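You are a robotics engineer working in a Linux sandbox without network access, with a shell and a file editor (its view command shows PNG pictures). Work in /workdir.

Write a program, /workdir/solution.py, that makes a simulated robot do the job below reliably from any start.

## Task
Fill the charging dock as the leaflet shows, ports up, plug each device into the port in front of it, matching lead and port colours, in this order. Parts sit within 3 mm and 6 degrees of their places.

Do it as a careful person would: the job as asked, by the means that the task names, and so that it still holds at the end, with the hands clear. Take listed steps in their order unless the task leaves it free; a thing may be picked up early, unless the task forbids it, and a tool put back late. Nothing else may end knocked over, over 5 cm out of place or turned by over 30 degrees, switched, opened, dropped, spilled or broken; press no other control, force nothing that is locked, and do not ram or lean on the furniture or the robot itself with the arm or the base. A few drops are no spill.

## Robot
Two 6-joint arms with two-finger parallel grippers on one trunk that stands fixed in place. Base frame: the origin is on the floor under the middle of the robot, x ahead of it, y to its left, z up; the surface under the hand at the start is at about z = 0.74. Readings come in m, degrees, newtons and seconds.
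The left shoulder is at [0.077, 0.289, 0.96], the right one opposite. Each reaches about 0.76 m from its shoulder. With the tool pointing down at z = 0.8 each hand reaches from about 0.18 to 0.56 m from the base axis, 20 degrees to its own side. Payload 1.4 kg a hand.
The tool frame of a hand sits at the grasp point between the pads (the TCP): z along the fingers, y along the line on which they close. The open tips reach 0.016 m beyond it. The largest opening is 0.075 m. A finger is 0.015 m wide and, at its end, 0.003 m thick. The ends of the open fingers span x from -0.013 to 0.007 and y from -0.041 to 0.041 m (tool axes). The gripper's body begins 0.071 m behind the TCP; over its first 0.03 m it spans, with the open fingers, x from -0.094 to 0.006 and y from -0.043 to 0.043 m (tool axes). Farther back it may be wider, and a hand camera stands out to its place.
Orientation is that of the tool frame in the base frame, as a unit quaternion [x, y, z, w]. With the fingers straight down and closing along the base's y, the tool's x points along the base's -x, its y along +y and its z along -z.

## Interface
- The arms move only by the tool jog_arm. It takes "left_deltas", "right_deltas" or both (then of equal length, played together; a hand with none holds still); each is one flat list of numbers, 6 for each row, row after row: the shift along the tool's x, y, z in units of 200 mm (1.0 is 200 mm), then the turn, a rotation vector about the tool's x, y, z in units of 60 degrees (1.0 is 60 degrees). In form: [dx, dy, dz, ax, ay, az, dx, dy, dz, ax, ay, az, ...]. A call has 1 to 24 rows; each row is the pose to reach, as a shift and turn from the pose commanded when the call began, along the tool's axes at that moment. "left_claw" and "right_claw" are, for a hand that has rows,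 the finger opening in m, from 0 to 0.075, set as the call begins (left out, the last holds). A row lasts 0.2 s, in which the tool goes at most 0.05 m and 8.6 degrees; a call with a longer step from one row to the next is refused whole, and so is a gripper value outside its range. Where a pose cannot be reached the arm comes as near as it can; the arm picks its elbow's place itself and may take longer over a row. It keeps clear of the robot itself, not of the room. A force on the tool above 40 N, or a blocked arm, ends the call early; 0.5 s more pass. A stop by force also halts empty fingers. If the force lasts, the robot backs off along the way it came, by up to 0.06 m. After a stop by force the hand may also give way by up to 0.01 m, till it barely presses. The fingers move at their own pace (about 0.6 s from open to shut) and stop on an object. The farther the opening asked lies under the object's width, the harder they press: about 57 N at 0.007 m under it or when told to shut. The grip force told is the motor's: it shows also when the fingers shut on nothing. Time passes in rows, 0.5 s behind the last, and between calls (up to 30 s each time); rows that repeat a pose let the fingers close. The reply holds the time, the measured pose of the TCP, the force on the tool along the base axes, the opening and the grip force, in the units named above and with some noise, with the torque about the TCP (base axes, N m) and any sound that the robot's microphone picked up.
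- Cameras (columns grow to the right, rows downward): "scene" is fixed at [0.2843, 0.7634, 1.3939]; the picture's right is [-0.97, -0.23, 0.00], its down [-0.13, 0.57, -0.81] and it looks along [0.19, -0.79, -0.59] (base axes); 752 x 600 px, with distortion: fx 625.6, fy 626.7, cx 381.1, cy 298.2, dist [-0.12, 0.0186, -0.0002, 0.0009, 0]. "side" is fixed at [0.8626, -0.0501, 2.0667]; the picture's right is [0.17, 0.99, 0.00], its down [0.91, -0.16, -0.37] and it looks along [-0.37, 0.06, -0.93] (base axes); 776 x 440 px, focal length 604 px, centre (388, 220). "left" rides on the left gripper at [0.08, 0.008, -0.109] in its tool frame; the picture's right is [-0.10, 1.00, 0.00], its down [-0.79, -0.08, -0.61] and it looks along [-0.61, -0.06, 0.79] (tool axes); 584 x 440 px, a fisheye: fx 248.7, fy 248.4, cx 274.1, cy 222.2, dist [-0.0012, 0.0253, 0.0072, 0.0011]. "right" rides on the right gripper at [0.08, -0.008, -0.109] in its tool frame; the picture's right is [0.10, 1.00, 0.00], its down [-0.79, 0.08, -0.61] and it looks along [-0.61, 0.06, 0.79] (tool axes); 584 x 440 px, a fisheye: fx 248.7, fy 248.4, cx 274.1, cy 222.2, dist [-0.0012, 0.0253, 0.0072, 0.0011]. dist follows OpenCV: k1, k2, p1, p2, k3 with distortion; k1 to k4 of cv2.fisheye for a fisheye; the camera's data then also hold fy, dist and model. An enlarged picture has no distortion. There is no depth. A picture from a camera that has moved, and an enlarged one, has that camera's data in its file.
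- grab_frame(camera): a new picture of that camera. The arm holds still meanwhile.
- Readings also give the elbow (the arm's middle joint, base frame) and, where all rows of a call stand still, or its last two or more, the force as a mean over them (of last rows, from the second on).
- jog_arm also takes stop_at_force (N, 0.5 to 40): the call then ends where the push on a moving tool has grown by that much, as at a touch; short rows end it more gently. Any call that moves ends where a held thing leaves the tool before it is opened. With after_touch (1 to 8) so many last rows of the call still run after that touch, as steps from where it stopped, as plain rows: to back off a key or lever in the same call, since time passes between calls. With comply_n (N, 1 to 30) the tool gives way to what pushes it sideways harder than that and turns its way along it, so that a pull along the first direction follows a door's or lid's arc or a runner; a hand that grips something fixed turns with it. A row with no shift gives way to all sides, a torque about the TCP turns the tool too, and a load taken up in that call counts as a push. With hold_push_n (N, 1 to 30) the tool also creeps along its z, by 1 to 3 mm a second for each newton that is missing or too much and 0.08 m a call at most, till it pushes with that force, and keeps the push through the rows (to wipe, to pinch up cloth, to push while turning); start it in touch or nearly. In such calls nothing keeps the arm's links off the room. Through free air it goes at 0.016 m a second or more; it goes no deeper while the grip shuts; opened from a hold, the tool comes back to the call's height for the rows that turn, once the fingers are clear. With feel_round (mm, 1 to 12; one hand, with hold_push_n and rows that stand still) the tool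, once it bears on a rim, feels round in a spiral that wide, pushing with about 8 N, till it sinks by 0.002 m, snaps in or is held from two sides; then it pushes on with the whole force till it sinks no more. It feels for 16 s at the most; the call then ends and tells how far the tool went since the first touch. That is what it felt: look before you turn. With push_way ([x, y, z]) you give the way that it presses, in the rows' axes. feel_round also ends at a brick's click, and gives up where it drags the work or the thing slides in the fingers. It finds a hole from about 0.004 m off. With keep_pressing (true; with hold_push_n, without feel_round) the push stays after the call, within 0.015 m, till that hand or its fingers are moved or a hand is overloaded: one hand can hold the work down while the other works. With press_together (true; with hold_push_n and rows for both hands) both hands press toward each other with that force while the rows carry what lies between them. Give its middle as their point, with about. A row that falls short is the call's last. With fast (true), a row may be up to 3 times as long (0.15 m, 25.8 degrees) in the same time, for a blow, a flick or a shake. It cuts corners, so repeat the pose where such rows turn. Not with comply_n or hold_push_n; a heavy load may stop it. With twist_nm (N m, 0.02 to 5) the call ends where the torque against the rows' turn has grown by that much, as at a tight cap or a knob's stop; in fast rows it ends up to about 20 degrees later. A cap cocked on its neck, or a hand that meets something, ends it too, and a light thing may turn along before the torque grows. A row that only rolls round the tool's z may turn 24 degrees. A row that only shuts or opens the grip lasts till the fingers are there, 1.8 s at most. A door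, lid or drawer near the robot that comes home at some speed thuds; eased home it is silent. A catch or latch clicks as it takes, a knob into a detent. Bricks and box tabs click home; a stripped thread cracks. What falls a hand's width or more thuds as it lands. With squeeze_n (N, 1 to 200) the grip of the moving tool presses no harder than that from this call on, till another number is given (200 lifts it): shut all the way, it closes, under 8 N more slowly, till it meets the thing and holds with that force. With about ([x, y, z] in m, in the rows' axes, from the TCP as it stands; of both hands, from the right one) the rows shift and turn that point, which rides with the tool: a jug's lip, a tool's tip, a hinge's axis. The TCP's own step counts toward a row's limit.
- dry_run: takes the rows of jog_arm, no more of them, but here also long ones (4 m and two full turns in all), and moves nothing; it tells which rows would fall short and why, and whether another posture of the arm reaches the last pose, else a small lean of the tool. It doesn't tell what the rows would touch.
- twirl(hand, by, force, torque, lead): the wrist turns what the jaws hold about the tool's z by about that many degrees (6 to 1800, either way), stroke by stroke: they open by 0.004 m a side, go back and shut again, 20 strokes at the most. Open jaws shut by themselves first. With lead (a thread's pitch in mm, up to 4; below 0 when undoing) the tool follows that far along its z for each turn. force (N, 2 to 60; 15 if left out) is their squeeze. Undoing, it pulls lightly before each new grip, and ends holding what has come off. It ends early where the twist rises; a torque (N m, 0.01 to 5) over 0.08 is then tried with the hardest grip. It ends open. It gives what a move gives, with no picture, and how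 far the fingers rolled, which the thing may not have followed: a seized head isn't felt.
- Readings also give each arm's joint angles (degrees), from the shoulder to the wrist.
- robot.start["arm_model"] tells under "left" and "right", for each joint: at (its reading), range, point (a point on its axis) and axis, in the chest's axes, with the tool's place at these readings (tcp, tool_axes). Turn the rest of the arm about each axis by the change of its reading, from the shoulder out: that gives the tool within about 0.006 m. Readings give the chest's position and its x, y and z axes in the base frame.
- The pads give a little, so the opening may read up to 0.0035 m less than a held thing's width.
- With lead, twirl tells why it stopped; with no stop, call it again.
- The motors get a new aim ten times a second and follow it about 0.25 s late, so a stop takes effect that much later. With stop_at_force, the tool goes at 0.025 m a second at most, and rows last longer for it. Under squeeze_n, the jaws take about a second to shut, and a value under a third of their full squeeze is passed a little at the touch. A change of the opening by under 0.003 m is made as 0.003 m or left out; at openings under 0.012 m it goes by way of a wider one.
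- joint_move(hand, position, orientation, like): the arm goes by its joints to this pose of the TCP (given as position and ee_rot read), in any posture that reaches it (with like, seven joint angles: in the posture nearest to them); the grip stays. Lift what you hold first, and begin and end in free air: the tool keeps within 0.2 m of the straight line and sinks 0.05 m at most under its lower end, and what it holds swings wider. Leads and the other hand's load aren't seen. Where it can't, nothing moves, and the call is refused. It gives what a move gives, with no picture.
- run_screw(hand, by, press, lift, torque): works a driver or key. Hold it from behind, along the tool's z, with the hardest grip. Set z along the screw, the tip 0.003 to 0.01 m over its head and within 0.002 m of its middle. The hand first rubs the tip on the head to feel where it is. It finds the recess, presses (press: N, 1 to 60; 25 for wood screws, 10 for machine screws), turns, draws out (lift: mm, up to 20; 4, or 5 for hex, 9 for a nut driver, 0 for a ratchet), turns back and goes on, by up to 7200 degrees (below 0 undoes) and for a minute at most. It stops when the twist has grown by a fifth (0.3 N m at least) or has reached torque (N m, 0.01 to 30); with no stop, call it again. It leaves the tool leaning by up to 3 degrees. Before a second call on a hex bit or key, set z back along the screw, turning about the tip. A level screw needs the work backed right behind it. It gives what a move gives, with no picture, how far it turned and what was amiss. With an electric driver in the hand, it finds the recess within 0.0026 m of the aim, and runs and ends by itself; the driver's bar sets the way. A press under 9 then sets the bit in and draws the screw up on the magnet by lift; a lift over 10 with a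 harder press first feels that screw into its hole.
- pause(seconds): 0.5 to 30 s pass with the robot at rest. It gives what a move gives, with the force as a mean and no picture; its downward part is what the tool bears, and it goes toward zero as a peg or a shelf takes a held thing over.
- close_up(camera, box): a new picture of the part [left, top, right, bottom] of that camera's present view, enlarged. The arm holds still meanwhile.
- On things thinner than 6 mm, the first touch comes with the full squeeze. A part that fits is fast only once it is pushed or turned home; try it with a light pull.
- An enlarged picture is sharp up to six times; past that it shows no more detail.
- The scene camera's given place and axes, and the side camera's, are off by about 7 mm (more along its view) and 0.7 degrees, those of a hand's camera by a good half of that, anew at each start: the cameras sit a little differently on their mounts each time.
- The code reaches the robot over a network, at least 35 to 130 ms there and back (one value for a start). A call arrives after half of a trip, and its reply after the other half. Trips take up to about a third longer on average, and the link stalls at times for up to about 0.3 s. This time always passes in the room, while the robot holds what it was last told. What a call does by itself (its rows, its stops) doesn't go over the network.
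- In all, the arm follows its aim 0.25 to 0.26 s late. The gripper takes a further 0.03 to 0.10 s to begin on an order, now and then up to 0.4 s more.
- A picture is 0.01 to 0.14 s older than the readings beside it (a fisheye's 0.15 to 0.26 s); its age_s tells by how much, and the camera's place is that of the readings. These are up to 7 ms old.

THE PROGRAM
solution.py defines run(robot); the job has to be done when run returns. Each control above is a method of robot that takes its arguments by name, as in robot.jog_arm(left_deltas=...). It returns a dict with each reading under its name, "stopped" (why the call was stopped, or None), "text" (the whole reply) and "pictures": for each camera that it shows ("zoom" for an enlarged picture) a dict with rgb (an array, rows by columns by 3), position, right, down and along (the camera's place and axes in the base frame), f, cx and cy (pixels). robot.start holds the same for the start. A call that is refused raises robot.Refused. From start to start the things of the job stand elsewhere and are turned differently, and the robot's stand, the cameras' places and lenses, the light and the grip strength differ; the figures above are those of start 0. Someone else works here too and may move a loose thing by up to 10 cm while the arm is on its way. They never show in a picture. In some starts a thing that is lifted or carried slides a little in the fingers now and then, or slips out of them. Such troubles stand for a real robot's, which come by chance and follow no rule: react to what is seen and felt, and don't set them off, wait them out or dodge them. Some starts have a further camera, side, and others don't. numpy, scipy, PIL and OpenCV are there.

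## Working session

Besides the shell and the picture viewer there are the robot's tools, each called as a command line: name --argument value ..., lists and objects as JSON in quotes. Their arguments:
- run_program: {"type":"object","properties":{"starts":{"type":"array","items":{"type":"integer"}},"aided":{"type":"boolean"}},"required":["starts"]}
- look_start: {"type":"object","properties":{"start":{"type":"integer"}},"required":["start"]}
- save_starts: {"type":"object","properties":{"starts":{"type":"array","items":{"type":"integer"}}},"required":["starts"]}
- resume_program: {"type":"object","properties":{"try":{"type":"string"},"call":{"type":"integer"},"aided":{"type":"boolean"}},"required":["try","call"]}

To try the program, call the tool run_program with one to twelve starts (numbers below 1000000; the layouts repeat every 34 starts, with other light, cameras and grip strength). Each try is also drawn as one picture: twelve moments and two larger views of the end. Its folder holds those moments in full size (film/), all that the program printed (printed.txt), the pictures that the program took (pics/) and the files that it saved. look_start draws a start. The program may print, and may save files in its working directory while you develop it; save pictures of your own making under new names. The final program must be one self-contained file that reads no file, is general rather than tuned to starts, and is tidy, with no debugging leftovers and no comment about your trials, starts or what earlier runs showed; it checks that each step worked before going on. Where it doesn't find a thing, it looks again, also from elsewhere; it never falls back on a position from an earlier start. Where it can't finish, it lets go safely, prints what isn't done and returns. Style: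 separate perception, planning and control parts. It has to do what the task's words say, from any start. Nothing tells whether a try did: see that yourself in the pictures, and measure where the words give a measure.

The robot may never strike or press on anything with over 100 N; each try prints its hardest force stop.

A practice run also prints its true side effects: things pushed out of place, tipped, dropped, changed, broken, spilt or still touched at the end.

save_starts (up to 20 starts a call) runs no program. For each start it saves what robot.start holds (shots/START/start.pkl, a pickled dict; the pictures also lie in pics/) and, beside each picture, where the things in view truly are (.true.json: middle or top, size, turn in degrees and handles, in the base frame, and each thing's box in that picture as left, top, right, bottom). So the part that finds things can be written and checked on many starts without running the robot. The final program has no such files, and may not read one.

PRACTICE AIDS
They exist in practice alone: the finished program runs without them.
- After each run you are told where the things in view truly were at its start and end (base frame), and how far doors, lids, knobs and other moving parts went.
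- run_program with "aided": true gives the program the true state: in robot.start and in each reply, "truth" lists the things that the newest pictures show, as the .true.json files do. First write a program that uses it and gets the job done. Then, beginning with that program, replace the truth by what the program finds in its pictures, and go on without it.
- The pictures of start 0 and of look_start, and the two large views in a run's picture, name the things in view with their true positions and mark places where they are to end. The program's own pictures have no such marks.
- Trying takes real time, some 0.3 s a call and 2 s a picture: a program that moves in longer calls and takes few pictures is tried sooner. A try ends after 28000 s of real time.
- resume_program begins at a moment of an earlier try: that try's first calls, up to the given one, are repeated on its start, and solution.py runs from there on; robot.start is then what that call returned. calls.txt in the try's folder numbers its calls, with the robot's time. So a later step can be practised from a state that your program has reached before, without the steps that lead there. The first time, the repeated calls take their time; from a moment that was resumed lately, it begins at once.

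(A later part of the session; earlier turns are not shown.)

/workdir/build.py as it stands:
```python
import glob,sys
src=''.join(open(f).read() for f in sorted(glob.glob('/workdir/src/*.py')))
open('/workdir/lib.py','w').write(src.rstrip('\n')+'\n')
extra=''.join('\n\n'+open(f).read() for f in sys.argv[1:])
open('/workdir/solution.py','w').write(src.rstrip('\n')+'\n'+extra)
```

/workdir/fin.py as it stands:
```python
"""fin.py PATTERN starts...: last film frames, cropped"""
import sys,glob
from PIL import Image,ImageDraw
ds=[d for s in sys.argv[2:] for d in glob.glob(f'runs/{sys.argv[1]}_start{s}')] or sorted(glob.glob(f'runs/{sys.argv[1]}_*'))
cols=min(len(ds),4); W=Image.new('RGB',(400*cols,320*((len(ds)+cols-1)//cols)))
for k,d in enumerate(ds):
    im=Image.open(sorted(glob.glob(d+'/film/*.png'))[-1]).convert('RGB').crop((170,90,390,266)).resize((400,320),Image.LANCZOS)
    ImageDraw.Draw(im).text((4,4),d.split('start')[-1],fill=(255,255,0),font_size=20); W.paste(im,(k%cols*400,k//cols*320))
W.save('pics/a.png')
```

```bash
cd /workdir && diff -r src_055 src | grep -v "^[0-9-]" | head -150; cat src/54_plan.py
```

```text
diff -r src_055/40_scene.py src/40_scene.py
>     def dock_edges(self):
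>         """The dock's edges, but for the rims of filled holes, which hardly show."""
>         edges = DOCK_EDGES.placed(self.dock)
>         for part in self.within(self.slots + self.pockets):
>             edges = edges[part.shape.solid(part.place.frame).distance(edges.points) > 2 * MM]
>         return edges
> 
<             return DOCK_EDGES.placed(self.dock)
>             return self.dock_edges()
diff -r src_055/54_plan.py src/54_plan.py
<         for heeded, scatter in ((obstacles, 0.6), (obstacles, 1.0), (solids, 0.6), (solids, 1.0), (solids, 1.5), (solids, 1.5)):
<             corners = self.find_way(np.array([start, goal]), scatter, heeded, opening, load)
>         for heeded, scatter, narrows in ((obstacles, 0.6, 0), (obstacles, 1.0, 0), (solids, 0.6, 0), (solids, 1.0, 0),
>                                          (obstacles, 1.0, 0.03), (solids, 1.5, 0.03), (solids, 1.5, 0.04)):
>             corners = self.find_way(np.array([start, goal]), scatter, narrows, heeded, opening, load)
<     def find_way(self, ends, scatter, *setting):
<         """The shortest way between two poses, by some random stopovers, on which the room grows as it leaves either end."""
>     def find_way(self, ends, scatter, narrows, *setting):
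>         """The shortest way between two poses, by some random stopovers, on which the room grows beyond the `narrows` at either end."""
<             needed = np.minimum(self.MARGIN, np.min(tight + self.EXIT_SLOPES * reach[..., None], 0)) - np.array([1.5, 8, 8]) * MM
>             growing = tight + self.EXIT_SLOPES * np.maximum(reach - narrows, 0)[..., None]
>             needed = np.minimum(self.MARGIN, growing.min(0)) - np.array([1.5, 8, 8]) * MM
diff -r src_055/72_eyes.py src/72_eyes.py
<     """A camera of the room."""
>     """A camera of the room. Once it is `registered`, the `error` of its pose is known."""
<         self.error = np.eye(4)
>         self.error, self.registered = np.eye(4), False
<     def register(self, dock):
<         """Corrects the camera's pose by the dock."""
<         view = self.look(apply(dock, DOCK_PATTERN), 25)
<         model = DOCK_EDGES.placed(inverse(view.frame) @ dock)
<         seen = search_dock(view)[1]
<         start = view.frame if seen is None else seen @ inverse(dock) @ view.frame
<         fit = fit_pose([view], lambda *_: model, view.frame, spreads([8, 8, 12], 1.0), (7 * MM, *FINE_REACHES), start)
<         print("register", self.name, fit.support, gap(view.frame, fit.frame) * U)
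<         if fit.support > 0.35:
<             self.error = view.frame @ inverse(fit.frame) @ self.error
>     def register(self, scene):
>         """Corrects the camera's pose by the dock, if enough of that is in sight."""
>         view = self.look(apply(scene.dock, DOCK_PATTERN), 25)
>         edges = scene.dock_edges()
>         model = edges[view.sees(edges.points, scene.solids())].placed(inverse(scene.dock))
>         fit = max((fit_pose([view], lambda *_: model, scene.dock, spreads(15, 0.8), WIDE_REACHES[1:], start)
>                    for start in (scene.dock, search_dock(view)[1])), key=lambda fit: fit.count)
>         print("register", self.name, fit.support, fit.count, gap(scene.dock, fit.frame) * U)
>         if fit.support > 0.6 and fit.count > 150 and apart(scene.dock, fit.frame)[0] < 0.06:
>             self.error, self.registered = scene.dock @ inverse(fit.frame), True
>     def registered_cameras(self):
>         """The room's cameras whose poses are known. One that an arm has kept from seeing the dock has another try."""
>         for camera in self.fixed:
>             if not camera.registered and camera.ready().sees(self.scene.dock_edges().points, self.scene.solids()).sum() > 220:
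>                 camera.register(self.scene)
>         return [camera for camera in self.fixed if camera.registered]
> 
<             slack = spreads([1, 1, 3], [4, 5, 2])
>             slack = spreads([1, 1, 3], [4, 5 if shape.is_plug else 2.5, 2])
<             views += [view for view, _ in self.side_views(self.fixed, shape, hold.frame, place)]
>             views += [view for view, _ in self.side_views(self.registered_cameras(), shape, hold.frame, place)]
<         for view, clarity in self.side_views([arm.partner, *self.fixed], shape, hold.frame, place):
>         for view, clarity in self.side_views([arm.partner, *self.registered_cameras()], shape, hold.frame, place):
diff -r src_055/80_hands.py src/80_hands.py
> SCATTERS = np.array([(0.9, 0.9, 0), (1.3, 1.2, 0), (3, 0.7, 0), (1.9, 2, 0), (4.8, 1.1, 0)]) * MM
>         if arm.planner.slack(tools[-1]) < -0.5:
>             raise Stop(f"the {arm.name} arm does not reach that far in this grip")
<         for aside in TAPS * scatter:
>         for aside in TAPS * scatter @ mouth[:3, :3].T:
<             if (hold.frame - mouth)[2, 3] < -3.7 * MM:
>             miss = (hold.frame - mouth)[:3, 3] - aside
>             if miss[2] < -3.7 * MM and np.abs(miss[:2]).max() < 5 * MM:
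<         for scatter in np.linspace(0.9, 2.1, 7) * MM:
>         for scatter in SCATTERS:
diff -r src_055/90_job.py src/90_job.py
<             for camera in self.eyes.fixed:
<                 camera.register(self.scene.dock)
>             self.eyes.registered_cameras()


# ======================================================================
# Planning: keeping clear
# ======================================================================

PAD = np.array([0, 0, 8 * MM])


@dataclass
class Load:
    """What a hand carries: points in the tool frame, a length of lead that hangs down, and where a lead is tied."""
    points: np.ndarray
    hanging: float = 0.0
    tether: np.ndarray = None
    leash: float = 0.0

    def spare(self, tools):
        """How much farther from its tether the hand could go."""
        return np.inf if self.tether is None else self.leash - np.linalg.norm(tools[..., :3, 3] - self.tether, axis=-1)


NO_LOAD = Load(np.zeros((0, 3)))


def hand_spheres(openings):
    """Centres and radii of spheres that cover the hand at one or more openings, with least to spare at the fingertips."""
    groups = []
    for z, opening in itertools.product((15.5, 11, 6, 0, -6, -12, -19, -27, -35, -44, -53, -62, -71), np.ravel(openings)):
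        points = np.vstack(finger_section(z, opening, 3 + int((16 - z) / 12)))
        groups.append((points / MM, np.clip((10 - z) / 12, 0, 5)))
    groups += [(lattice((-80, -56, -32, -8), (-36, -12, 12, 36), [-86]), 22), (lattice([-44], [0], (-120, -150, -185)), 40),
               (lattice(range(0, 80, 13), (-5, 5), [-118]), 10), (lattice([87], (-9, 9), [-118]), 19)]
    return (np.vstack([points for points, _ in groups]) * MM,
            np.concatenate([np.full(len(points), radius) for points, radius in groups]) * MM)


class Planner:
    """Tests poses of one arm against the things around it and finds ways between them.

    `mishaps` are the poses in which the arm has had a setback.
    """

    MARGIN = 16 * MM
    EFFORT = np.array([1.0, 0.8, 0.6, 0.5, 0.5, 0.35])
    EXIT_SLOPES = np.array([0.15, 0.5, 0.15])

    def __init__(self, chain, calibration):
        self.chain, self.calibration = chain, calibration
        self.random, self.mishaps = np.random.default_rng(0), []

    def slack(self, tools):
        return self.chain.slack(self.calibration.reading_for(tools))

    def angles_for(self, tools):
        return self.chain.solve(self.calibration.reading_for(tools))[0]

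    def tools_at(self, angles):
        return self.calibration.true_tool(self.chain.forward(angles))

    def reluctance(self, tools):
        """A fee for poses like those of earlier mishaps."""
        gaps = (apart(mishap, tools) for mishap in self.mishaps)
        return sum((3.0 * (distance < 0.05) * (angle < 20) for distance, angle in gaps), np.zeros(tools.shape[:-2]))

    def toward(self, start, goal):
        """As much of the short way from one pose to another as is within reach. The turn is given up before the shift."""
        start, goal = start @ pose(PAD), goal @ pose(PAD)
        shares = np.repeat([(1, 1), (1, 0.6), (1, 0.3), (1, 0), (0.5, 0), (0, 0)], 3, 1)
        tools = nudged(start, shares * gap(start, goal)) @ pose(-PAD)
        return tools[np.minimum(self.slack(tools), 3).argmax()]

    def solids(self, tool, opening):
        """The arm's links, its wrist and then its gripper at a pose."""
        joints, axes, _ = self.calibration.bent(self.calibration.posture(self.calibration.reading_for(tool)))
        crossing = (tool @ self.chain.crossing)[:3]
        bones = [*joints[:3], self.chain.crook(joints, axes), joints[3], crossing, crossing + 0.055 * self.chain.side * axes[4]]
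        rods = [Solid.rod(start, end, 0.09) for start, end in zip(bones, bones[1:])]
        return rods + [solid.placed(tool) for solid in [*WRIST_SOLIDS, *gripper_solids(opening)]]

    def rooms(self, tools, obstacles, opening, load=NO_LOAD):
        """How far the arm and its load stay from the table and the solids, from the canopies and from the end of the leash."""
        hand, radii = hand_spheres(opening)
        joints, axes, _ = self.chain.links(self.chain.solve(tools)[0])
        forearm = np.linspace(self.chain.crook(joints, axes), joints[:, 3], 6, axis=1)[:, 2:]
        motor = (tools @ self.chain.crossing)[:, None, :3] + 0.06 * self.chain.side * axes[:, 4:5]
        lead = tools[:, None, :3, 3] - np.arange(load.hanging - 0.025, 0, -0.02)[:, None] * Z
        centres = np.concatenate([apply(tools, np.vstack([hand, load.points])), forearm, motor, lead], 1)
        radii = np.r_[radii, np.zeros(len(load.points)), np.full(5, 0.047), np.full(lead.shape[1], 0.025)]
        radii = np.broadcast_to(radii, centres.shape[:2])
        hard, soft = centres[..., 2] - TABLE_Z - radii, np.full(radii.shape, np.inf)
        for obstacle in obstacles:
            low, high = obstacle.corners.min(0), obstacle.corners.max(0)
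            near = np.maximum(low - centres, centres - high).max(-1) < radii + 2 * self.MARGIN
            room = soft if isinstance(obstacle, Canopy) else hard
            room[near] = np.minimum(room[near], obstacle.distance(centres[near]) - radii[near])
        return np.minimum(np.broadcast_arrays(hard.min(1), soft.min(1), load.spare(tools)), 2 * self.MARGIN).T

    def clearance(self, tools, obstacles, opening, load=NO_LOAD):
        return self.rooms(tools, obstacles, opening, load).min(1)

    def sweep(self, start, goal, step, degrees):
        """Tool poses on the straight way between two sets of joint angles, without the first."""
        coarse = self.tools_at(np.linspace(start, goal, 13))
        distance, angle = apart(coarse[:-1], coarse[1:])
        count = int(12 * max(distance.max() / step, angle.max() / degrees)) + 1
        return self.tools_at(np.linspace(start, goal, count + 1)[1:])

    def route(self, start, goal, obstacles, opening, load=NO_LOAD):
        """Joint angles of the corners of a free way between two tool poses. It brushes cords only if it has to."""
        if self.slack(goal) < 0 or load.spare(goal) < -0.04:
            raise Setback("a pose is out of reach")
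        solids = [obstacle for obstacle in obstacles if isinstance(obstacle, Solid)]
        for heeded, scatter, narrows in ((obstacles, 0.6, 0), (obstacles, 1.0, 0), (solids, 0.6, 0), (solids, 1.0, 0),
                                         (obstacles, 1.0, 0.03), (solids, 1.5, 0.03), (solids, 1.5, 0.04)):
            corners = self.find_way(np.array([start, goal]), scatter, narrows, heeded, opening, load)
            if corners is not None:
                if heeded is solids and len(solids) < len(obstacles): print("  BRUSH", start[:3, 3] * 1000, goal[:3, 3] * 1000)
                return corners
        self.mishaps.append(goal)
        raise Setback("no free way for the arm")

    def find_way(self, ends, scatter, narrows, *setting):
        """The shortest way between two poses, by some random stopovers, on which the room grows beyond the `narrows` at either end."""
        tight, end_slack = self.rooms(ends, *setting)[:, None], self.slack(ends).min()

        def free(a, b):
            tools = self.sweep(a, b, 12 * MM, 4.0)
            reach = np.array([distance + 0.002 * angle for distance, angle in (apart(end, tools) for end in ends)])
            growing = tight + self.EXIT_SLOPES * np.maximum(reach - narrows, 0)[..., None]
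            needed = np.minimum(self.MARGIN, growing.min(0)) - np.array([1.5, 8, 8]) * MM
            return self.slack(tools).min() > min(1.0, end_slack - 0.5) and np.all(self.rooms(tools, *setting) > needed)

        nodes = self.angles_for(ends)
        if free(*nodes):
            return nodes
        nodes = np.vstack([nodes, self.stopovers(ends, scatter, *setting)])
        cost = np.linalg.norm((nodes[:, None] - nodes) * self.EFFORT, axis=-1) + 8.0
        cost[0, 1] = cost[1, 0] = 0
        known = set()
        for _ in range(120):
            lengths, before = dijkstra(cost, indices=1, return_predecessors=True)
            if np.isinf(lengths[0]):
                break
            path = [0]
            while path[-1] != 1:
                path.append(before[path[-1]])
            for a, b in zip(path, path[1:]):
                if (a, b) not in known and not free(nodes[a], nodes[b]):
                    cost[a, b] = cost[b, a] = 0
                    break
                known.add((a, b))
            else:
                return nodes[path]
        return None

    def stopovers(self, ends, scatter, *setting):
        """Free postures above both ends of a way and around its middle."""
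        lifts = lattice((0, -0.03, -0.07, -0.12), [0], (0.025, 0.05, 0.09, 0.14, 0.2))
        above = np.concatenate([shifted(end, lifts) for end in ends])
        a, b = self.angles_for(ends)
        angles = a + self.random.random((300, 1)) * (b - a)
        angles += scatter * (self.random.normal(size=(300, 6)) * (8, 12, 14, 18, 10, 18) + (0, -10, 0, -8, 0, 0))
        tools = np.concatenate([above, self.tools_at(np.clip(angles, *self.chain.limits.T))])
        tools = tools[self.slack(tools) > 3]
        tools = tools[self.clearance(tools, *setting) > self.MARGIN]
        return self.angles_for(tools[:80])

    def viewpoints(self, target, distances, solids, opening, elevation):
        """Free tool poses from which the camera looks down on a point, ahead of the fingers."""
        count = 2500
        draw = lambda low, high: self.random.uniform(low, high, count)
        bearing = heading(target - self.chain.root)
        rotations = turn(Z, bearing) @ turn(X, draw(-30, 30)) @ hand_rotation(draw(-85, 85) - 0.4 * bearing, draw(-20, 55))
        sights = dot(rotations, (turn(-Y, draw(-2, 22)) @ Z)[:, None])
        eyes = target - sights * draw(*distances)[:, None]
        tools = pose(eyes - rotations @ self.calibration.mount[:3, 3], rotations)
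        tools = tools[(self.slack(tools) > 7) & (-sights[:, 2] > np.sin(np.radians(elevation)))][:400]
        return tools[self.clearance(tools, solids, opening) > self.MARGIN] if len(tools) else tools
```

```bash
cd /workdir && python3 build.py exp/log.py && rm -rf src_056 && cp -r src src_056
```

```text
(no output)
```

run_program --starts '[118,119,120,121,122,123,124,125,126,127,128,129]'

```text
start 118: the program ran to its end; ended at 2527 s after 1289 calls; force stops 1, the hardest at 40 N; side effects: none; picture: runs/056_start118/film.png
truly, at the start (base frame, m): dock divider middle [0.509, 0.305, 0.775], turned -100.0 degrees; dock divider middle [0.502, 0.269, 0.775], turned -100.0 degrees; dock divider middle [0.496, 0.234, 0.775], turned -100.0 degrees; dock divider middle [0.489, 0.198, 0.775], turned -100.0 degrees; dock divider middle [0.483, 0.163, 0.775], turned -100.0 degrees; small phone middle [0.476, 0.128, 0.807], turned -100.0 degrees; big battery pack middle [0.582, 0.0, 0.792], turned -30.0 degrees; slim battery pack middle [0.322, 0.27, 0.786], turned -21.0 degrees; pocket speaker middle [0.222, 0.082, 0.78], turned -138.0 degrees; short red lead middle [0.448, -0.396, 0.743]; wide red plug middle [0.387, -0.315, 0.744], turned 26.0 degrees; narrow red plug middle [0.421, -0.299, 0.744], turned 24.0 degrees; short white lead middle [0.544, -0.352, 0.743]; wide white plug middle [0.532, -0.252, 0.744], turned -6.0 degrees; narrow white plug middle [0.57, -0.257, 0.744], turned -6.0 degrees; short blue lead middle [0.474, -0.413, 0.743]
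truly, at the end (base frame, m): dock divider middle [0.502, -0.155, 0.79], turned -90.0 degrees; dock divider middle [0.502, -0.044, 0.79], turned -90.0 degrees; dock divider middle [0.502, -0.212, 0.79], turned -90.0 degrees; dock divider middle [0.502, -0.1, 0.79], turned -90.0 degrees; dock divider middle [0.502, 0.011, 0.79], turned -90.0 degrees; small phone middle [0.501, -0.016, 0.816], turned -90.0 degrees; big battery pack middle [0.502, -0.072, 0.806], turned -90.0 degrees; slim battery pack middle [0.501, -0.128, 0.8], turned -90.0 degrees; pocket speaker middle [0.501, -0.185, 0.794], turned 90.0 degrees; short red lead middle [0.494, 0.015, 0.86]; wide red plug middle [0.432, -0.016, 0.785], turned 89.0 degrees; narrow red plug middle [0.502, -0.016, 0.888], turned 91.0 degrees; short white lead middle [0.443, -0.047, 0.847]; wide white plug middle [0.432, -0.072, 0.785], turned 89.0 degrees; narrow white plug middle [0.502, -0.072, 0.868], turned 92.0 degrees; short blue lead middle [0.457, -0.092, 0.847]
 0.01  0.06  0.51  0.26  0.02 -0.18 -0.26 -0.47]
[1288]   lean 1288 -3.0 [0.18 0.28 0.29 0.25 0.29 0.23 0.24 0.17 0.18 0.14 0.09]
[1288] LEAN [ 0.01  0.93 -0.  ] True
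[1289] The dock is filled and every device is plugged in.
[1289] real 3671 cpu 473

start 119: the program ran to its end; ended at 2210 s after 1083 calls; force stops 0; side effects: none; picture: runs/056_start119/film.png
truly, at the start (base frame, m): dock divider middle [0.48, 0.324, 0.775], turned -98.0 degrees; dock divider middle [0.474, 0.288, 0.775], turned -98.0 degrees; dock divider middle [0.469, 0.252, 0.775], turned -98.0 degrees; dock divider middle [0.464, 0.217, 0.775], turned -98.0 degrees; dock divider middle [0.459, 0.181, 0.775], turned -98.0 degrees; small phone middle [0.454, 0.145, 0.807], turned -98.0 degrees; big battery pack middle [0.626, 0.373, 0.792], turned 151.0 degrees; slim battery pack middle [0.632, 0.063, 0.786], turned 165.0 degrees; pocket speaker middle [0.251, 0.241, 0.78], turned -138.0 degrees; short red lead middle [0.337, -0.307, 0.742]; wide red plug middle [0.331, -0.205, 0.744], turned -8.0 degrees; narrow red plug middle [0.369, -0.212, 0.744], turned -8.0 degrees; short white lead middle [0.657, -0.345, 0.742]; wide white plug middle [0.678, -0.246, 0.744], turned -23.0 degrees; narrow white plug middle [0.713, -0.262, 0.744], turned -23.0 degrees; short blue lead middle [0.592, -0.248, 0.742]
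truly, at the end (base frame, m): dock divider middle [0.502, -0.161, 0.79], turned -90.0 degrees; dock divider middle [0.502, -0.105, 0.79], turned -90.0 degrees; dock divider middle [0.502, -0.05, 0.79], turned -90.0 degrees; dock divider middle [0.502, 0.006, 0.79], turned -90.0 degrees; dock divider middle [0.502, 0.062, 0.79], turned -90.0 degrees; small phone middle [0.502, 0.034, 0.816], turned -90.0 degrees; big battery pack middle [0.502, -0.022, 0.806], turned 90.0 degrees; slim battery pack middle [0.501, -0.078, 0.8], turned 90.0 degrees; pocket speaker middle [0.501, -0.135, 0.794], turned 90.0 degrees; short red lead middle [0.44, 0.064, 0.878]; wide red plug middle [0.432, 0.034, 0.785], turned 91.0 degrees; narrow red plug middle [0.501, 0.035, 0.888], turned -91.0 degrees; short white lead middle [0.464, 0.021, 0.871]; wide white plug middle [0.432, -0.022, 0.785], turned 91.0 degrees; narrow white plug middle [0.502, -0.022, 0.868], turned 91.0 degrees; short blue lead middle [0.444, -0.069, 0.833]
0.02  0.01  0.29  0.39  0.06 -0.04 -0.14 -0.3  -0.34]
[1082]   lean 1082 -1.75 [0.25 0.33 0.32 0.41 0.41 0.36 0.36 0.26 0.2  0.19 0.09]
[1082] LEAN [ 0. -0.  0.] True
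[1083] The dock is filled and every device is plugged in.
[1083] real 2979 cpu 376

start 120: the program ran to its end; ended at 2088 s after 995 calls; force stops 0; side effects: none; picture: runs/056_start120/film.png
truly, at the start (base frame, m): dock divider middle [0.372, 0.315, 0.775], turned -101.0 degrees; dock divider middle [0.365, 0.279, 0.775], turned -101.0 degrees; dock divider middle [0.358, 0.244, 0.775], turned -101.0 degrees; dock divider middle [0.351, 0.209, 0.775], turned -101.0 degrees; dock divider middle [0.344, 0.173, 0.775], turned -101.0 degrees; small phone middle [0.337, 0.138, 0.807], turned -101.0 degrees; big battery pack middle [0.546, 0.211, 0.792], turned 106.0 degrees; slim battery pack middle [0.577, 0.088, 0.786], turned 12.0 degrees; pocket speaker middle [0.662, 0.346, 0.78], turned -4.0 degrees; short red lead middle [0.318, -0.28, 0.742]; wide red plug middle [0.267, -0.192, 0.744], turned 19.0 degrees; narrow red plug middle [0.304, -0.181, 0.744], turned 19.0 degrees; short white lead middle [0.636, -0.24, 0.742]; wide white plug middle [0.679, -0.148, 0.744], turned -36.0 degrees; narrow white plug middle [0.709, -0.171, 0.744], turned -36.0 degrees; short blue lead middle [0.351, -0.231, 0.742]
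truly, at the end (base frame, m): dock divider middle [0.502, -0.111, 0.79], turned -90.0 degrees; dock divider middle [0.502, -0.056, 0.79], turned -91.0 degrees; dock divider middle [0.502, 0.0, 0.79], turned -91.0 degrees; dock divider middle [0.502, 0.055, 0.79], turned -90.0 degrees; dock divider middle [0.502, 0.113, 0.79], turned -90.0 degrees; small phone middle [0.501, 0.083, 0.816], turned -90.0 degrees; big battery pack middle [0.501, 0.028, 0.806], turned 91.0 degrees; slim battery pack middle [0.502, -0.026, 0.8], turned 90.0 degrees; pocket speaker middle [0.502, -0.084, 0.794], turned -90.0 degrees; short red lead middle [0.509, 0.104, 0.858]; wide red plug middle [0.432, 0.084, 0.785], turned 89.0 degrees; narrow red plug middle [0.501, 0.083, 0.888], turned 91.0 degrees; short white lead middle [0.501, 0.057, 0.875]; wide white plug middle [0.432, 0.028, 0.785], turned 89.0 degrees; narrow white plug middle [0.501, 0.028, 0.868], turned 90.0 degrees; short blue lead middle [0.466, 0.036, 0.856]
.26 -0.12  0.    0.53  0.49 -0.03 -0.16 -0.24 -0.39]
[994]   lean 994 -0.75 [0.25 0.34 0.39 0.42 0.51 0.49 0.48 0.43 0.37 0.44 0.45]
[994] LEAN [-0.    0.46 -0.  ] True
[995] The dock is filled and every device is plugged in.
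[995] real 3081 cpu 417

start 121: the program ran to its end; ended at 2630 s after 1399 calls; force stops 0; side effects: none; picture: runs/056_start121/film.png
truly, at the start (base frame, m): dock divider middle [0.413, 0.198, 0.775], turned -110.0 degrees; dock divider middle [0.401, 0.164, 0.775], turned -110.0 degrees; dock divider middle [0.389, 0.13, 0.775], turned -110.0 degrees; dock divider middle [0.377, 0.096, 0.775], turned -110.0 degrees; dock divider middle [0.365, 0.062, 0.775], turned -110.0 degrees; small phone middle [0.353, 0.028, 0.807], turned -110.0 degrees; big battery pack middle [0.51, 0.334, 0.792], turned 153.0 degrees; slim battery pack middle [0.628, -0.139, 0.786], turned 112.0 degrees; pocket speaker middle [0.331, 0.341, 0.78], turned -13.0 degrees; short red lead middle [0.285, -0.312, 0.742]; wide red plug middle [0.306, -0.213, 0.744], turned -23.0 degrees; narrow red plug middle [0.341, -0.229, 0.744], turned -23.0 degrees; short white lead middle [0.633, -0.457, 0.742]; wide white plug middle [0.604, -0.36, 0.744], turned 6.0 degrees; narrow white plug middle [0.641, -0.357, 0.744], turned 6.0 degrees; short blue lead middle [0.48, -0.413, 0.742]
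truly, at the end (base frame, m): dock divider middle [0.502, -0.1, 0.79], turned -90.0 degrees; dock divider middle [0.502, -0.044, 0.79], turned -90.0 degrees; dock divider middle [0.502, -0.156, 0.79], turned -90.0 degrees; dock divider middle [0.502, -0.211, 0.79], turned -90.0 degrees; dock divider middle [0.502, 0.012, 0.79], turned -90.0 degrees; small phone middle [0.502, -0.016, 0.816], turned -89.0 degrees; big battery pack middle [0.503, -0.072, 0.806], turned 90.0 degrees; slim battery pack middle [0.502, -0.128, 0.8], turned 90.0 degrees; pocket speaker middle [0.502, -0.185, 0.794], turned -90.0 degrees; short red lead middle [0.514, -0.003, 0.868]; wide red plug middle [0.432, -0.016, 0.785], turned 89.0 degrees; narrow red plug middle [0.502, -0.016, 0.888], turned 92.0 degrees; short white lead middle [0.471, -0.024, 0.865]; wide white plug middle [0.432, -0.072, 0.785], turned 89.0 degrees; narrow white plug middle [0.503, -0.071, 0.868], turned 89.0 degrees; short blue lead middle [0.46, -0.088, 0.836]
1  0.6   0.55  0.25  0.05 -0.12 -0.26]
[1397]   lean 1397 0.5 [-0.14 -0.07 -0.04 -0.09  0.12  0.32  0.23 -0.14 -0.22 -0.31 -0.39]
[1397] LEAN [ 0.01 -0.93  0.  ] True
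[1399] The dock is filled and every device is plugged in.
[1399] real 3705 cpu 438

start 122: the program ran to its end; ended at 2607 s after 1234 calls; force stops 1, the hardest at 40 N; side effects: none; picture: runs/056_start122/film.png
truly, at the start (base frame, m): dock divider middle [0.424, 0.295, 0.775], turned -118.0 degrees; dock divider middle [0.408, 0.263, 0.775], turned -118.0 degrees; dock divider middle [0.391, 0.231, 0.775], turned -118.0 degrees; dock divider middle [0.374, 0.199, 0.775], turned -118.0 degrees; dock divider middle [0.358, 0.167, 0.775], turned -118.0 degrees; small phone middle [0.341, 0.135, 0.807], turned -118.0 degrees; big battery pack middle [0.553, 0.284, 0.792], turned 154.0 degrees; slim battery pack middle [0.558, 0.49, 0.786], turned -166.0 degrees; pocket speaker middle [0.652, 0.027, 0.78], turned 17.0 degrees; short red lead middle [0.257, -0.26, 0.742]; wide red plug middle [0.286, -0.163, 0.744], turned -27.0 degrees; narrow red plug middle [0.319, -0.181, 0.744], turned -27.0 degrees; short white lead middle [0.666, -0.224, 0.742]; wide white plug middle [0.646, -0.124, 0.744], turned 1.0 degrees; narrow white plug middle [0.684, -0.125, 0.744], turned 1.0 degrees; short blue lead middle [0.465, -0.346, 0.742]
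truly, at the end (base frame, m): dock divider middle [0.502, -0.113, 0.79], turned -90.0 degrees; dock divider middle [0.502, -0.055, 0.79], turned -90.0 degrees; dock divider middle [0.502, 0.0, 0.79], turned -90.0 degrees; dock divider middle [0.502, 0.056, 0.79], turned -90.0 degrees; dock divider middle [0.502, 0.113, 0.79], turned -90.0 degrees; small phone middle [0.502, 0.085, 0.816], turned -90.0 degrees; big battery pack middle [0.502, 0.028, 0.806], turned 90.0 degrees; slim battery pack middle [0.503, -0.028, 0.8], turned 90.0 degrees; pocket speaker middle [0.502, -0.084, 0.794], turned -89.0 degrees; short red lead middle [0.457, 0.1, 0.889]; wide red plug middle [0.432, 0.084, 0.785], turned -89.0 degrees; narrow red plug middle [0.502, 0.085, 0.888], turned 91.0 degrees; short white lead middle [0.479, 0.063, 0.876]; wide white plug middle [0.432, 0.028, 0.785], turned 90.0 degrees; narrow white plug middle [0.502, 0.028, 0.868], turned 89.0 degrees; short blue lead middle [0.502, -0.036, 0.836]
 0.04  0.4   0.32  0.04  0.09  0.02 -0.14 -0.21]
[1232]   lean 1232 -1.5 [0.23 0.31 0.31 0.37 0.4  0.38 0.32 0.24 0.22 0.12 0.12]
[1232] LEAN [ 0.    1.39 -0.  ] True
[1234] The dock is filled and every device is plugged in.
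[1234] real 4184 cpu 506

start 123: the program ran to its end; ended at 2120 s after 1101 calls; force stops 0; side effects: none; picture: runs/056_start123/film.png
truly, at the start (base frame, m): dock divider middle [0.526, 0.387, 0.775], turned -112.0 degrees; dock divider middle [0.512, 0.354, 0.775], turned -112.0 degrees; dock divider middle [0.499, 0.32, 0.775], turned -112.0 degrees; dock divider middle [0.485, 0.287, 0.775], turned -112.0 degrees; dock divider middle [0.471, 0.254, 0.775], turned -112.0 degrees; small phone middle [0.457, 0.221, 0.807], turned -112.0 degrees; big battery pack middle [0.606, 0.01, 0.792], turned -64.0 degrees; slim battery pack middle [0.353, 0.081, 0.786], turned -106.0 degrees; pocket speaker middle [0.618, 0.314, 0.78], turned -125.0 degrees; short red lead middle [0.391, -0.355, 0.742]; wide red plug middle [0.388, -0.253, 0.744], turned -9.0 degrees; narrow red plug middle [0.425, -0.261, 0.744], turned -9.0 degrees; short white lead middle [0.637, -0.314, 0.742]; wide white plug middle [0.633, -0.213, 0.744], turned -9.0 degrees; narrow white plug middle [0.67, -0.22, 0.744], turned -9.0 degrees; short blue lead middle [0.44, -0.238, 0.743]
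truly, at the end (base frame, m): dock divider middle [0.502, -0.112, 0.79], turned -90.0 degrees; dock divider middle [0.502, 0.0, 0.79], turned -90.0 degrees; dock divider middle [0.502, -0.056, 0.79], turned -90.0 degrees; dock divider middle [0.502, 0.056, 0.79], turned -90.0 degrees; dock divider middle [0.502, 0.112, 0.79], turned -91.0 degrees; small phone middle [0.502, 0.087, 0.816], turned -90.0 degrees; big battery pack middle [0.503, 0.028, 0.806], turned -90.0 degrees; slim battery pack middle [0.501, -0.028, 0.8], turned -90.0 degrees; pocket speaker middle [0.502, -0.085, 0.794], turned -90.0 degrees; short red lead middle [0.473, 0.106, 0.893]; wide red plug middle [0.432, 0.084, 0.785], turned 91.0 degrees; narrow red plug middle [0.502, 0.092, 0.888], turned -90.0 degrees; short white lead middle [0.505, 0.042, 0.865]; wide white plug middle [0.432, 0.028, 0.785], turned 89.0 degrees; narrow white plug middle [0.503, 0.028, 0.868], turned 89.0 degrees; short blue lead middle [0.456, -0.041, 0.816]
 -0.17 -0.09 -0.09 -0.21 -0.32 -0.2 ]
[1095]   lean 1095 -4.0 [ 0.36  0.49  0.41 -0.01 -0.09 -0.26 -0.37 -0.46 -0.57 -0.57 -0.48]
[1095] LEAN [ 0.07  7.89 -0.  ] True
[1101] The dock is filled and every device is plugged in.
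[1101] real 3088 cpu 366

start 124: the program ran to its end; ended at 2455 s after 1259 calls; force stops 0; side effects: none; picture: runs/056_start124/film.png
truly, at the start (base frame, m): dock divider middle [0.526, 0.25, 0.775], turned -84.0 degrees; dock divider middle [0.53, 0.214, 0.775], turned -84.0 degrees; dock divider middle [0.534, 0.178, 0.775], turned -84.0 degrees; dock divider middle [0.537, 0.143, 0.775], turned -84.0 degrees; dock divider middle [0.541, 0.107, 0.775], turned -84.0 degrees; small phone middle [0.545, 0.071, 0.807], turned -84.0 degrees; big battery pack middle [0.335, -0.021, 0.792], turned -141.0 degrees; slim battery pack middle [0.618, 0.31, 0.786], turned -131.0 degrees; pocket speaker middle [0.366, 0.063, 0.78], turned 75.0 degrees; short red lead middle [0.279, -0.409, 0.742]; wide red plug middle [0.32, -0.316, 0.744], turned -35.0 degrees; narrow red plug middle [0.35, -0.339, 0.744], turned -35.0 degrees; short white lead middle [0.586, -0.305, 0.745]; wide white plug middle [0.598, -0.203, 0.744], turned -21.0 degrees; narrow white plug middle [0.633, -0.218, 0.744], turned -21.0 degrees; short blue lead middle [0.442, -0.409, 0.742]
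truly, at the end (base frame, m): dock divider middle [0.502, -0.044, 0.79], turned -91.0 degrees; dock divider middle [0.502, -0.1, 0.79], turned -90.0 degrees; dock divider middle [0.502, -0.155, 0.79], turned -90.0 degrees; dock divider middle [0.502, -0.213, 0.79], turned -90.0 degrees; dock divider middle [0.502, 0.012, 0.79], turned -90.0 degrees; small phone middle [0.501, -0.015, 0.816], turned -90.0 degrees; big battery pack middle [0.503, -0.072, 0.806], turned 90.0 degrees; slim battery pack middle [0.502, -0.128, 0.8], turned -90.0 degrees; pocket speaker middle [0.502, -0.184, 0.794], turned 90.0 degrees; short red lead middle [0.507, -0.003, 0.884]; wide red plug middle [0.432, -0.016, 0.785], turned 91.0 degrees; narrow red plug middle [0.501, -0.016, 0.888], turned 90.0 degrees; short white lead middle [0.498, -0.1, 0.856]; wide white plug middle [0.432, -0.072, 0.785], turned -91.0 degrees; narrow white plug middle [0.503, -0.073, 0.868], turned -91.0 degrees; short blue lead middle [0.451, -0.111, 0.836]
6  0.61  0.37  0.14 -0.06 -0.18 -0.28]
[1258]   lean 1258 0.5 [ 0.35  0.37  0.27  0.33  0.36  0.45  0.42  0.18  0.09 -0.04 -0.08]
[1258] LEAN [ 0.01 -0.46  0.  ] True
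[1259] The dock is filled and every device is plugged in.
[1259] real 3355 cpu 454

start 125: the program ran to its end; ended at 3479 s after 1519 calls; force stops 0; side effects: none; picture: runs/056_start125/film.png
truly, at the start (base frame, m): dock divider middle [0.433, 0.25, 0.775], turned -102.0 degrees; dock divider middle [0.426, 0.215, 0.775], turned -102.0 degrees; dock divider middle [0.418, 0.179, 0.775], turned -102.0 degrees; dock divider middle [0.411, 0.144, 0.775], turned -102.0 degrees; dock divider middle [0.403, 0.109, 0.775], turned -102.0 degrees; small phone middle [0.395, 0.074, 0.807], turned -102.0 degrees; big battery pack middle [0.53, 0.074, 0.792], turned -175.0 degrees; slim battery pack middle [0.567, 0.219, 0.786], turned -125.0 degrees; pocket speaker middle [0.512, 0.377, 0.78], turned 79.0 degrees; short red lead middle [0.341, -0.413, 0.755]; wide red plug middle [0.343, -0.313, 0.748], turned -53.0 degrees; narrow red plug middle [0.387, -0.327, 0.747], turned 61.0 degrees; short white lead middle [0.625, -0.425, 0.742]; wide white plug middle [0.619, -0.323, 0.744], turned -8.0 degrees; narrow white plug middle [0.657, -0.33, 0.744], turned -8.0 degrees; short blue lead middle [0.45, -0.401, 0.742]
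truly, at the end (base frame, m): dock divider middle [0.502, -0.1, 0.79], turned -90.0 degrees; dock divider middle [0.502, -0.044, 0.79], turned -90.0 degrees; dock divider middle [0.502, -0.156, 0.79], turned -90.0 degrees; dock divider middle [0.502, -0.213, 0.79], turned -90.0 degrees; dock divider middle [0.502, 0.012, 0.79], turned -90.0 degrees; small phone middle [0.501, -0.016, 0.816], turned -90.0 degrees; big battery pack middle [0.502, -0.073, 0.806], turned -90.0 degrees; slim battery pack middle [0.502, -0.129, 0.8], turned -90.0 degrees; pocket speaker middle [0.501, -0.184, 0.794], turned -90.0 degrees; short red lead middle [0.499, 0.014, 0.869]; wide red plug middle [0.432, -0.016, 0.785], turned 89.0 degrees; narrow red plug middle [0.501, -0.016, 0.888], turned 90.0 degrees; short white lead middle [0.467, -0.119, 0.847]; wide white plug middle [0.432, -0.072, 0.785], turned -90.0 degrees; narrow white plug middle [0.502, -0.073, 0.868], turned -91.0 degrees; short blue lead middle [0.451, -0.087, 0.878]
0.06  0.45  0.56  0.2   0.09 -0.11 -0.27 -0.52]
[1518]   lean 1518 -1.0 [0.26 0.32 0.33 0.38 0.41 0.39 0.34 0.26 0.24 0.2  0.21]
[1518] LEAN [ 0.01  0.46 -0.  ] True
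[1519] The dock is filled and every device is plugged in.
[1519] real 5148 cpu 1354

start 126: the program ran to its end; ended at 2432 s after 1273 calls; force stops 0; side effects: none; picture: runs/056_start126/film.png
truly, at the start (base frame, m): dock divider middle [0.478, 0.393, 0.775], turned -89.0 degrees; dock divider middle [0.479, 0.357, 0.775], turned -89.0 degrees; dock divider middle [0.479, 0.321, 0.775], turned -89.0 degrees; dock divider middle [0.48, 0.285, 0.775], turned -89.0 degrees; dock divider middle [0.481, 0.249, 0.775], turned -89.0 degrees; small phone middle [0.482, 0.213, 0.807], turned -89.0 degrees; big battery pack middle [0.305, 0.115, 0.792], turned -149.0 degrees; slim battery pack middle [0.381, 0.38, 0.786], turned 25.0 degrees; pocket speaker middle [0.58, 0.06, 0.78], turned -117.0 degrees; short red lead middle [0.378, -0.262, 0.742]; wide red plug middle [0.394, -0.162, 0.744], turned -20.0 degrees; narrow red plug middle [0.429, -0.176, 0.744], turned -20.0 degrees; short white lead middle [0.714, -0.255, 0.742]; wide white plug middle [0.681, -0.159, 0.744], turned 9.0 degrees; narrow white plug middle [0.719, -0.155, 0.744], turned 9.0 degrees; short blue lead middle [0.502, -0.324, 0.742]
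truly, at the end (base frame, m): dock divider middle [0.502, 0.056, 0.79], turned -90.0 degrees; dock divider middle [0.502, 0.0, 0.79], turned -90.0 degrees; dock divider middle [0.502, -0.055, 0.79], turned -90.0 degrees; dock divider middle [0.502, -0.111, 0.79], turned -90.0 degrees; dock divider middle [0.502, 0.112, 0.79], turned -90.0 degrees; small phone middle [0.501, 0.086, 0.816], turned -90.0 degrees; big battery pack middle [0.502, 0.028, 0.806], turned -90.0 degrees; slim battery pack middle [0.503, -0.029, 0.8], turned 90.0 degrees; pocket speaker middle [0.502, -0.084, 0.794], turned -90.0 degrees; short red lead middle [0.499, 0.116, 0.861]; wide red plug middle [0.432, 0.084, 0.785], turned 89.0 degrees; narrow red plug middle [0.501, 0.089, 0.888], turned 92.0 degrees; short white lead middle [0.485, 0.063, 0.875]; wide white plug middle [0.432, 0.028, 0.785], turned 91.0 degrees; narrow white plug middle [0.503, 0.028, 0.868], turned 90.0 degrees; short blue lead middle [0.472, 0.013, 0.864]
 0.58  0.1  -0.03 -0.16 -0.26 -0.41 -0.6  -0.57]
[1272]   lean 1272 -1.0 [0.39 0.47 0.54 0.51 0.56 0.46 0.46 0.43 0.39 0.36 0.24]
[1272] LEAN [-0.08  4.64 -0.  ] True
[1273] The dock is filled and every device is plugged in.
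[1273] real 3513 cpu 440

start 127: the program ran to its end; ended at 2254 s after 1143 calls; force stops 0; side effects: none; picture: runs/056_start127/film.png
truly, at the start (base frame, m): dock divider middle [0.39, 0.295, 0.775], turned -110.0 degrees; dock divider middle [0.378, 0.261, 0.775], turned -110.0 degrees; dock divider middle [0.366, 0.228, 0.775], turned -110.0 degrees; dock divider middle [0.353, 0.194, 0.775], turned -110.0 degrees; dock divider middle [0.341, 0.16, 0.775], turned -110.0 degrees; small phone middle [0.329, 0.126, 0.807], turned -110.0 degrees; big battery pack middle [0.501, 0.384, 0.792], turned 16.0 degrees; slim battery pack middle [0.546, 0.113, 0.786], turned 86.0 degrees; pocket speaker middle [0.586, 0.018, 0.78], turned 102.0 degrees; short red lead middle [0.312, -0.371, 0.742]; wide red plug middle [0.313, -0.269, 0.744], turned -11.0 degrees; narrow red plug middle [0.35, -0.278, 0.744], turned -11.0 degrees; short white lead middle [0.691, -0.322, 0.742]; wide white plug middle [0.665, -0.224, 0.744], turned 4.0 degrees; narrow white plug middle [0.703, -0.223, 0.744], turned 4.0 degrees; short blue lead middle [0.547, -0.291, 0.742]
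truly, at the end (base frame, m): dock divider middle [0.502, -0.161, 0.79], turned -90.0 degrees; dock divider middle [0.502, -0.105, 0.79], turned -90.0 degrees; dock divider middle [0.502, -0.05, 0.79], turned -90.0 degrees; dock divider middle [0.502, 0.006, 0.79], turned -90.0 degrees; dock divider middle [0.502, 0.062, 0.79], turned -90.0 degrees; small phone middle [0.501, 0.035, 0.816], turned -90.0 degrees; big battery pack middle [0.502, -0.023, 0.806], turned 90.0 degrees; slim battery pack middle [0.502, -0.079, 0.8], turned 90.0 degrees; pocket speaker middle [0.501, -0.134, 0.794], turned 90.0 degrees; short red lead middle [0.466, 0.085, 0.868]; wide red plug middle [0.432, 0.034, 0.785], turned -92.0 degrees; narrow red plug middle [0.501, 0.037, 0.888], turned 90.0 degrees; short white lead middle [0.448, 0.002, 0.884]; wide white plug middle [0.432, -0.022, 0.785], turned 91.0 degrees; narrow white plug middle [0.502, -0.023, 0.868], turned -93.0 degrees; short blue lead middle [0.482, -0.042, 0.863]
3  0.58  0.54  0.06 -0.07 -0.16 -0.33 -0.4  -0.57]
[1142]   lean 1142 -2.25 [0.26 0.25 0.34 0.38 0.33 0.35 0.3  0.3  0.24 0.28 0.29]
[1142] LEAN [0.01 3.25 0.  ] True
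[1143] The dock is filled and every device is plugged in.
[1143] real 3521 cpu 394

start 128: the program ran to its end; ended at 2406 s after 1155 calls; force stops 0; side effects: none; picture: runs/056_start128/film.png
truly, at the start (base frame, m): dock divider middle [0.407, 0.253, 0.775], turned -74.0 degrees; dock divider middle [0.417, 0.218, 0.775], turned -74.0 degrees; dock divider middle [0.427, 0.183, 0.775], turned -74.0 degrees; dock divider middle [0.437, 0.149, 0.775], turned -74.0 degrees; dock divider middle [0.447, 0.114, 0.775], turned -74.0 degrees; small phone middle [0.457, 0.08, 0.807], turned -74.0 degrees; big battery pack middle [0.267, -0.113, 0.792], turned 31.0 degrees; slim battery pack middle [0.586, 0.238, 0.786], turned -93.0 degrees; pocket speaker middle [0.62, 0.312, 0.78], turned -100.0 degrees; short red lead middle [0.378, -0.388, 0.742]; wide red plug middle [0.35, -0.29, 0.744], turned 5.0 degrees; narrow red plug middle [0.388, -0.288, 0.744], turned 5.0 degrees; short white lead middle [0.7, -0.455, 0.742]; wide white plug middle [0.638, -0.374, 0.744], turned 27.0 degrees; narrow white plug middle [0.673, -0.359, 0.744], turned 26.0 degrees; short blue lead middle [0.554, -0.344, 0.742]
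truly, at the end (base frame, m): dock divider middle [0.502, -0.095, 0.79], turned -90.0 degrees; dock divider middle [0.502, -0.15, 0.79], turned -90.0 degrees; dock divider middle [0.502, -0.206, 0.79], turned -90.0 degrees; dock divider middle [0.502, -0.262, 0.79], turned -90.0 degrees; dock divider middle [0.502, -0.038, 0.79], turned -90.0 degrees; small phone middle [0.502, -0.066, 0.816], turned -90.0 degrees; big battery pack middle [0.502, -0.123, 0.806], turned -90.0 degrees; slim battery pack middle [0.502, -0.179, 0.8], turned 90.0 degrees; pocket speaker middle [0.501, -0.235, 0.794], turned 90.0 degrees; short red lead middle [0.511, -0.048, 0.86]; wide red plug middle [0.432, -0.066, 0.785], turned 89.0 degrees; narrow red plug middle [0.502, -0.066, 0.888], turned 91.0 degrees; short white lead middle [0.455, -0.083, 0.854]; wide white plug middle [0.432, -0.122, 0.785], turned -90.0 degrees; narrow white plug middle [0.502, -0.123, 0.868], turned -90.0 degrees; short blue lead middle [0.46, -0.223, 0.831]
 0.57  0.43  0.23  0.01 -0.09 -0.26]
[1153]   lean 1153 -0.75 [-0.39 -0.23 -0.19 -0.07  0.36  0.39 -0.05 -0.27 -0.34 -0.41 -0.56]
[1153] LEAN [-0.    0.46 -0.  ] True
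[1155] The dock is filled and every device is plugged in.
[1155] real 3639 cpu 591

start 129: the program ran to its end; ended at 3066 s after 1343 calls; force stops 0; side effects: none; picture: runs/056_start129/film.png
truly, at the start (base frame, m): dock divider middle [0.538, 0.248, 0.775], turned -85.0 degrees; dock divider middle [0.541, 0.212, 0.775], turned -85.0 degrees; dock divider middle [0.544, 0.176, 0.775], turned -85.0 degrees; dock divider middle [0.548, 0.14, 0.775], turned -85.0 degrees; dock divider middle [0.551, 0.104, 0.775], turned -85.0 degrees; small phone middle [0.554, 0.068, 0.807], turned -85.0 degrees; big battery pack middle [0.327, -0.098, 0.792], turned -164.0 degrees; slim battery pack middle [0.419, 0.06, 0.786], turned -137.0 degrees; pocket speaker middle [0.521, 0.372, 0.78], turned -106.0 degrees; short red lead middle [0.251, -0.323, 0.742]; wide red plug middle [0.276, -0.225, 0.744], turned -26.0 degrees; narrow red plug middle [0.31, -0.243, 0.744], turned -26.0 degrees; short white lead middle [0.733, -0.366, 0.742]; wide white plug middle [0.705, -0.27, 0.744], turned 2.0 degrees; narrow white plug middle [0.743, -0.264, 0.744], turned 2.0 degrees; short blue lead middle [0.596, -0.332, 0.742]
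truly, at the end (base frame, m): dock divider middle [0.502, -0.156, 0.79], turned -90.0 degrees; dock divider middle [0.502, -0.101, 0.79], turned -90.0 degrees; dock divider middle [0.502, -0.043, 0.79], turned -90.0 degrees; dock divider middle [0.502, -0.212, 0.79], turned -90.0 degrees; dock divider middle [0.502, 0.012, 0.79], turned -90.0 degrees; small phone middle [0.501, -0.016, 0.816], turned -90.0 degrees; big battery pack middle [0.502, -0.072, 0.806], turned 90.0 degrees; slim battery pack middle [0.501, -0.128, 0.8], turned 90.0 degrees; pocket speaker middle [0.502, -0.185, 0.794], turned 90.0 degrees; short red lead middle [0.509, 0.011, 0.854]; wide red plug middle [0.432, -0.016, 0.785], turned -91.0 degrees; narrow red plug middle [0.502, -0.016, 0.888], turned 92.0 degrees; short white lead middle [0.48, -0.031, 0.876]; wide white plug middle [0.432, -0.072, 0.785], turned 90.0 degrees; narrow white plug middle [0.502, -0.073, 0.868], turned 91.0 degrees; short blue lead middle [0.473, -0.137, 0.835]
5  0.49  0.49  0.29  0.08  0.01 -0.02 -0.33]
[1342]   lean 1342 0.5 [-0.39 -0.25 -0.2  -0.17  0.14  0.42  0.11 -0.2  -0.21 -0.28 -0.34]
[1342] LEAN [-0. -0. -0.] True
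[1343] The dock is filled and every device is plugged in.
[1343] real 4466 cpu 996
```

```bash
cd /workdir && python3 fin.py 056; grep -h "LEAN\|SETBACK" runs/056_start123/out.txt; for d in runs/056_start*; do echo $d; grep -h "SETBACK\|STOP\|GONE\|BUG" $d/out.txt | cut -c1-150; done
```

```text
[966] SETBACK the fingers missed the yellow lead
[1072] LEAN [ 0.06  6.97 -0.  ] True
[1084] LEAN [ 0.08  8.36 -0.  ] True
[1095] LEAN [ 0.07  7.89 -0.  ] True
runs/056_start118
runs/056_start119
runs/056_start120
runs/056_start121
[792] SETBACK the left hand missed the narrow white plug
[927]   STOP the right arm was stopped: stopped in row 5 (right hand): the arm was blocked; the commanded pose is now the measured one
[957]   STOP the right arm was stopped: stopped in row 5 (right hand): the arm was blocked; the commanded pose is now the measured one
[989]   STOP the right arm was stopped: stopped in row 5 (right hand): the arm was blocked; the commanded pose is now the measured one
[1180]   STOP the right arm was stopped: stopped in row 1 (right hand): the arm was blocked; the commanded pose is now the measured one
[1208]   STOP the right arm was stopped: stopped in row 5 (right hand): the arm was blocked; the commanded pose is now the measured one
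[1238]   STOP the right arm was stopped: stopped in row 1 (right hand): the arm was blocked; the commanded pose is now the measured one
[1268]   STOP the right arm was stopped: stopped in row 5 (right hand): the arm was blocked; the commanded pose is now the measured one
runs/056_start122
[532]   STOP the left arm was stopped: stopped in row 5 (left hand): the force on the tool passed its limit at 40 N (the readings are from after the s
[571] SETBACK the left arm does not reach that far in this grip
[586] SETBACK the right hand missed the narrow red plug
[614] SETBACK the fingers missed the narrow red plug
[633] SETBACK the fingers missed the narrow red plug
runs/056_start123
[966] SETBACK the fingers missed the yellow lead
runs/056_start124
[124] SETBACK the left arm does not reach that far in this grip
[1182] SETBACK the narrow yellow plug is not where it was
runs/056_start125
[487] SETBACK the fingers missed the red lead
[722] SETBACK the right hand missed the wide white plug
[953] SETBACK no way for the wide blue plug
[977] SETBACK no way for the wide blue plug
[1003] SETBACK no way for the wide blue plug
[1027] SETBACK no way for the wide blue plug
[1051] SETBACK no way for the wide blue plug
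[1100] SETBACK no way for the wide blue plug
[1188] SETBACK no way for the wide yellow plug
[1205] SETBACK no way for the wide yellow plug
[1291]   STOP the right arm was stopped: stopped in row 5 (right hand): the held thing left the tool; the commanded pose is now the measured one
runs/056_start126
[740] SETBACK the fingers missed the white lead
runs/056_start127
[750] SETBACK the left arm does not reach that far in this grip
[763] SETBACK the right hand missed the narrow white plug
runs/056_start128
runs/056_start129
[846] SETBACK the right arm was stopped: stopped in row 2 (right hand): the held thing left the tool; the commanded pose is now the measured one
[956] SETBACK no way for the wide blue plug
[978] SETBACK no way for the wide blue plug
[998] SETBACK no way for the wide blue plug
[1015] SETBACK no way for the wide blue plug
[1033] SETBACK no way for the wide blue plug
[1124]   STOP the right arm was stopped: stopped in row 5 (right hand): the arm was blocked; the commanded pose is now the measured one
```

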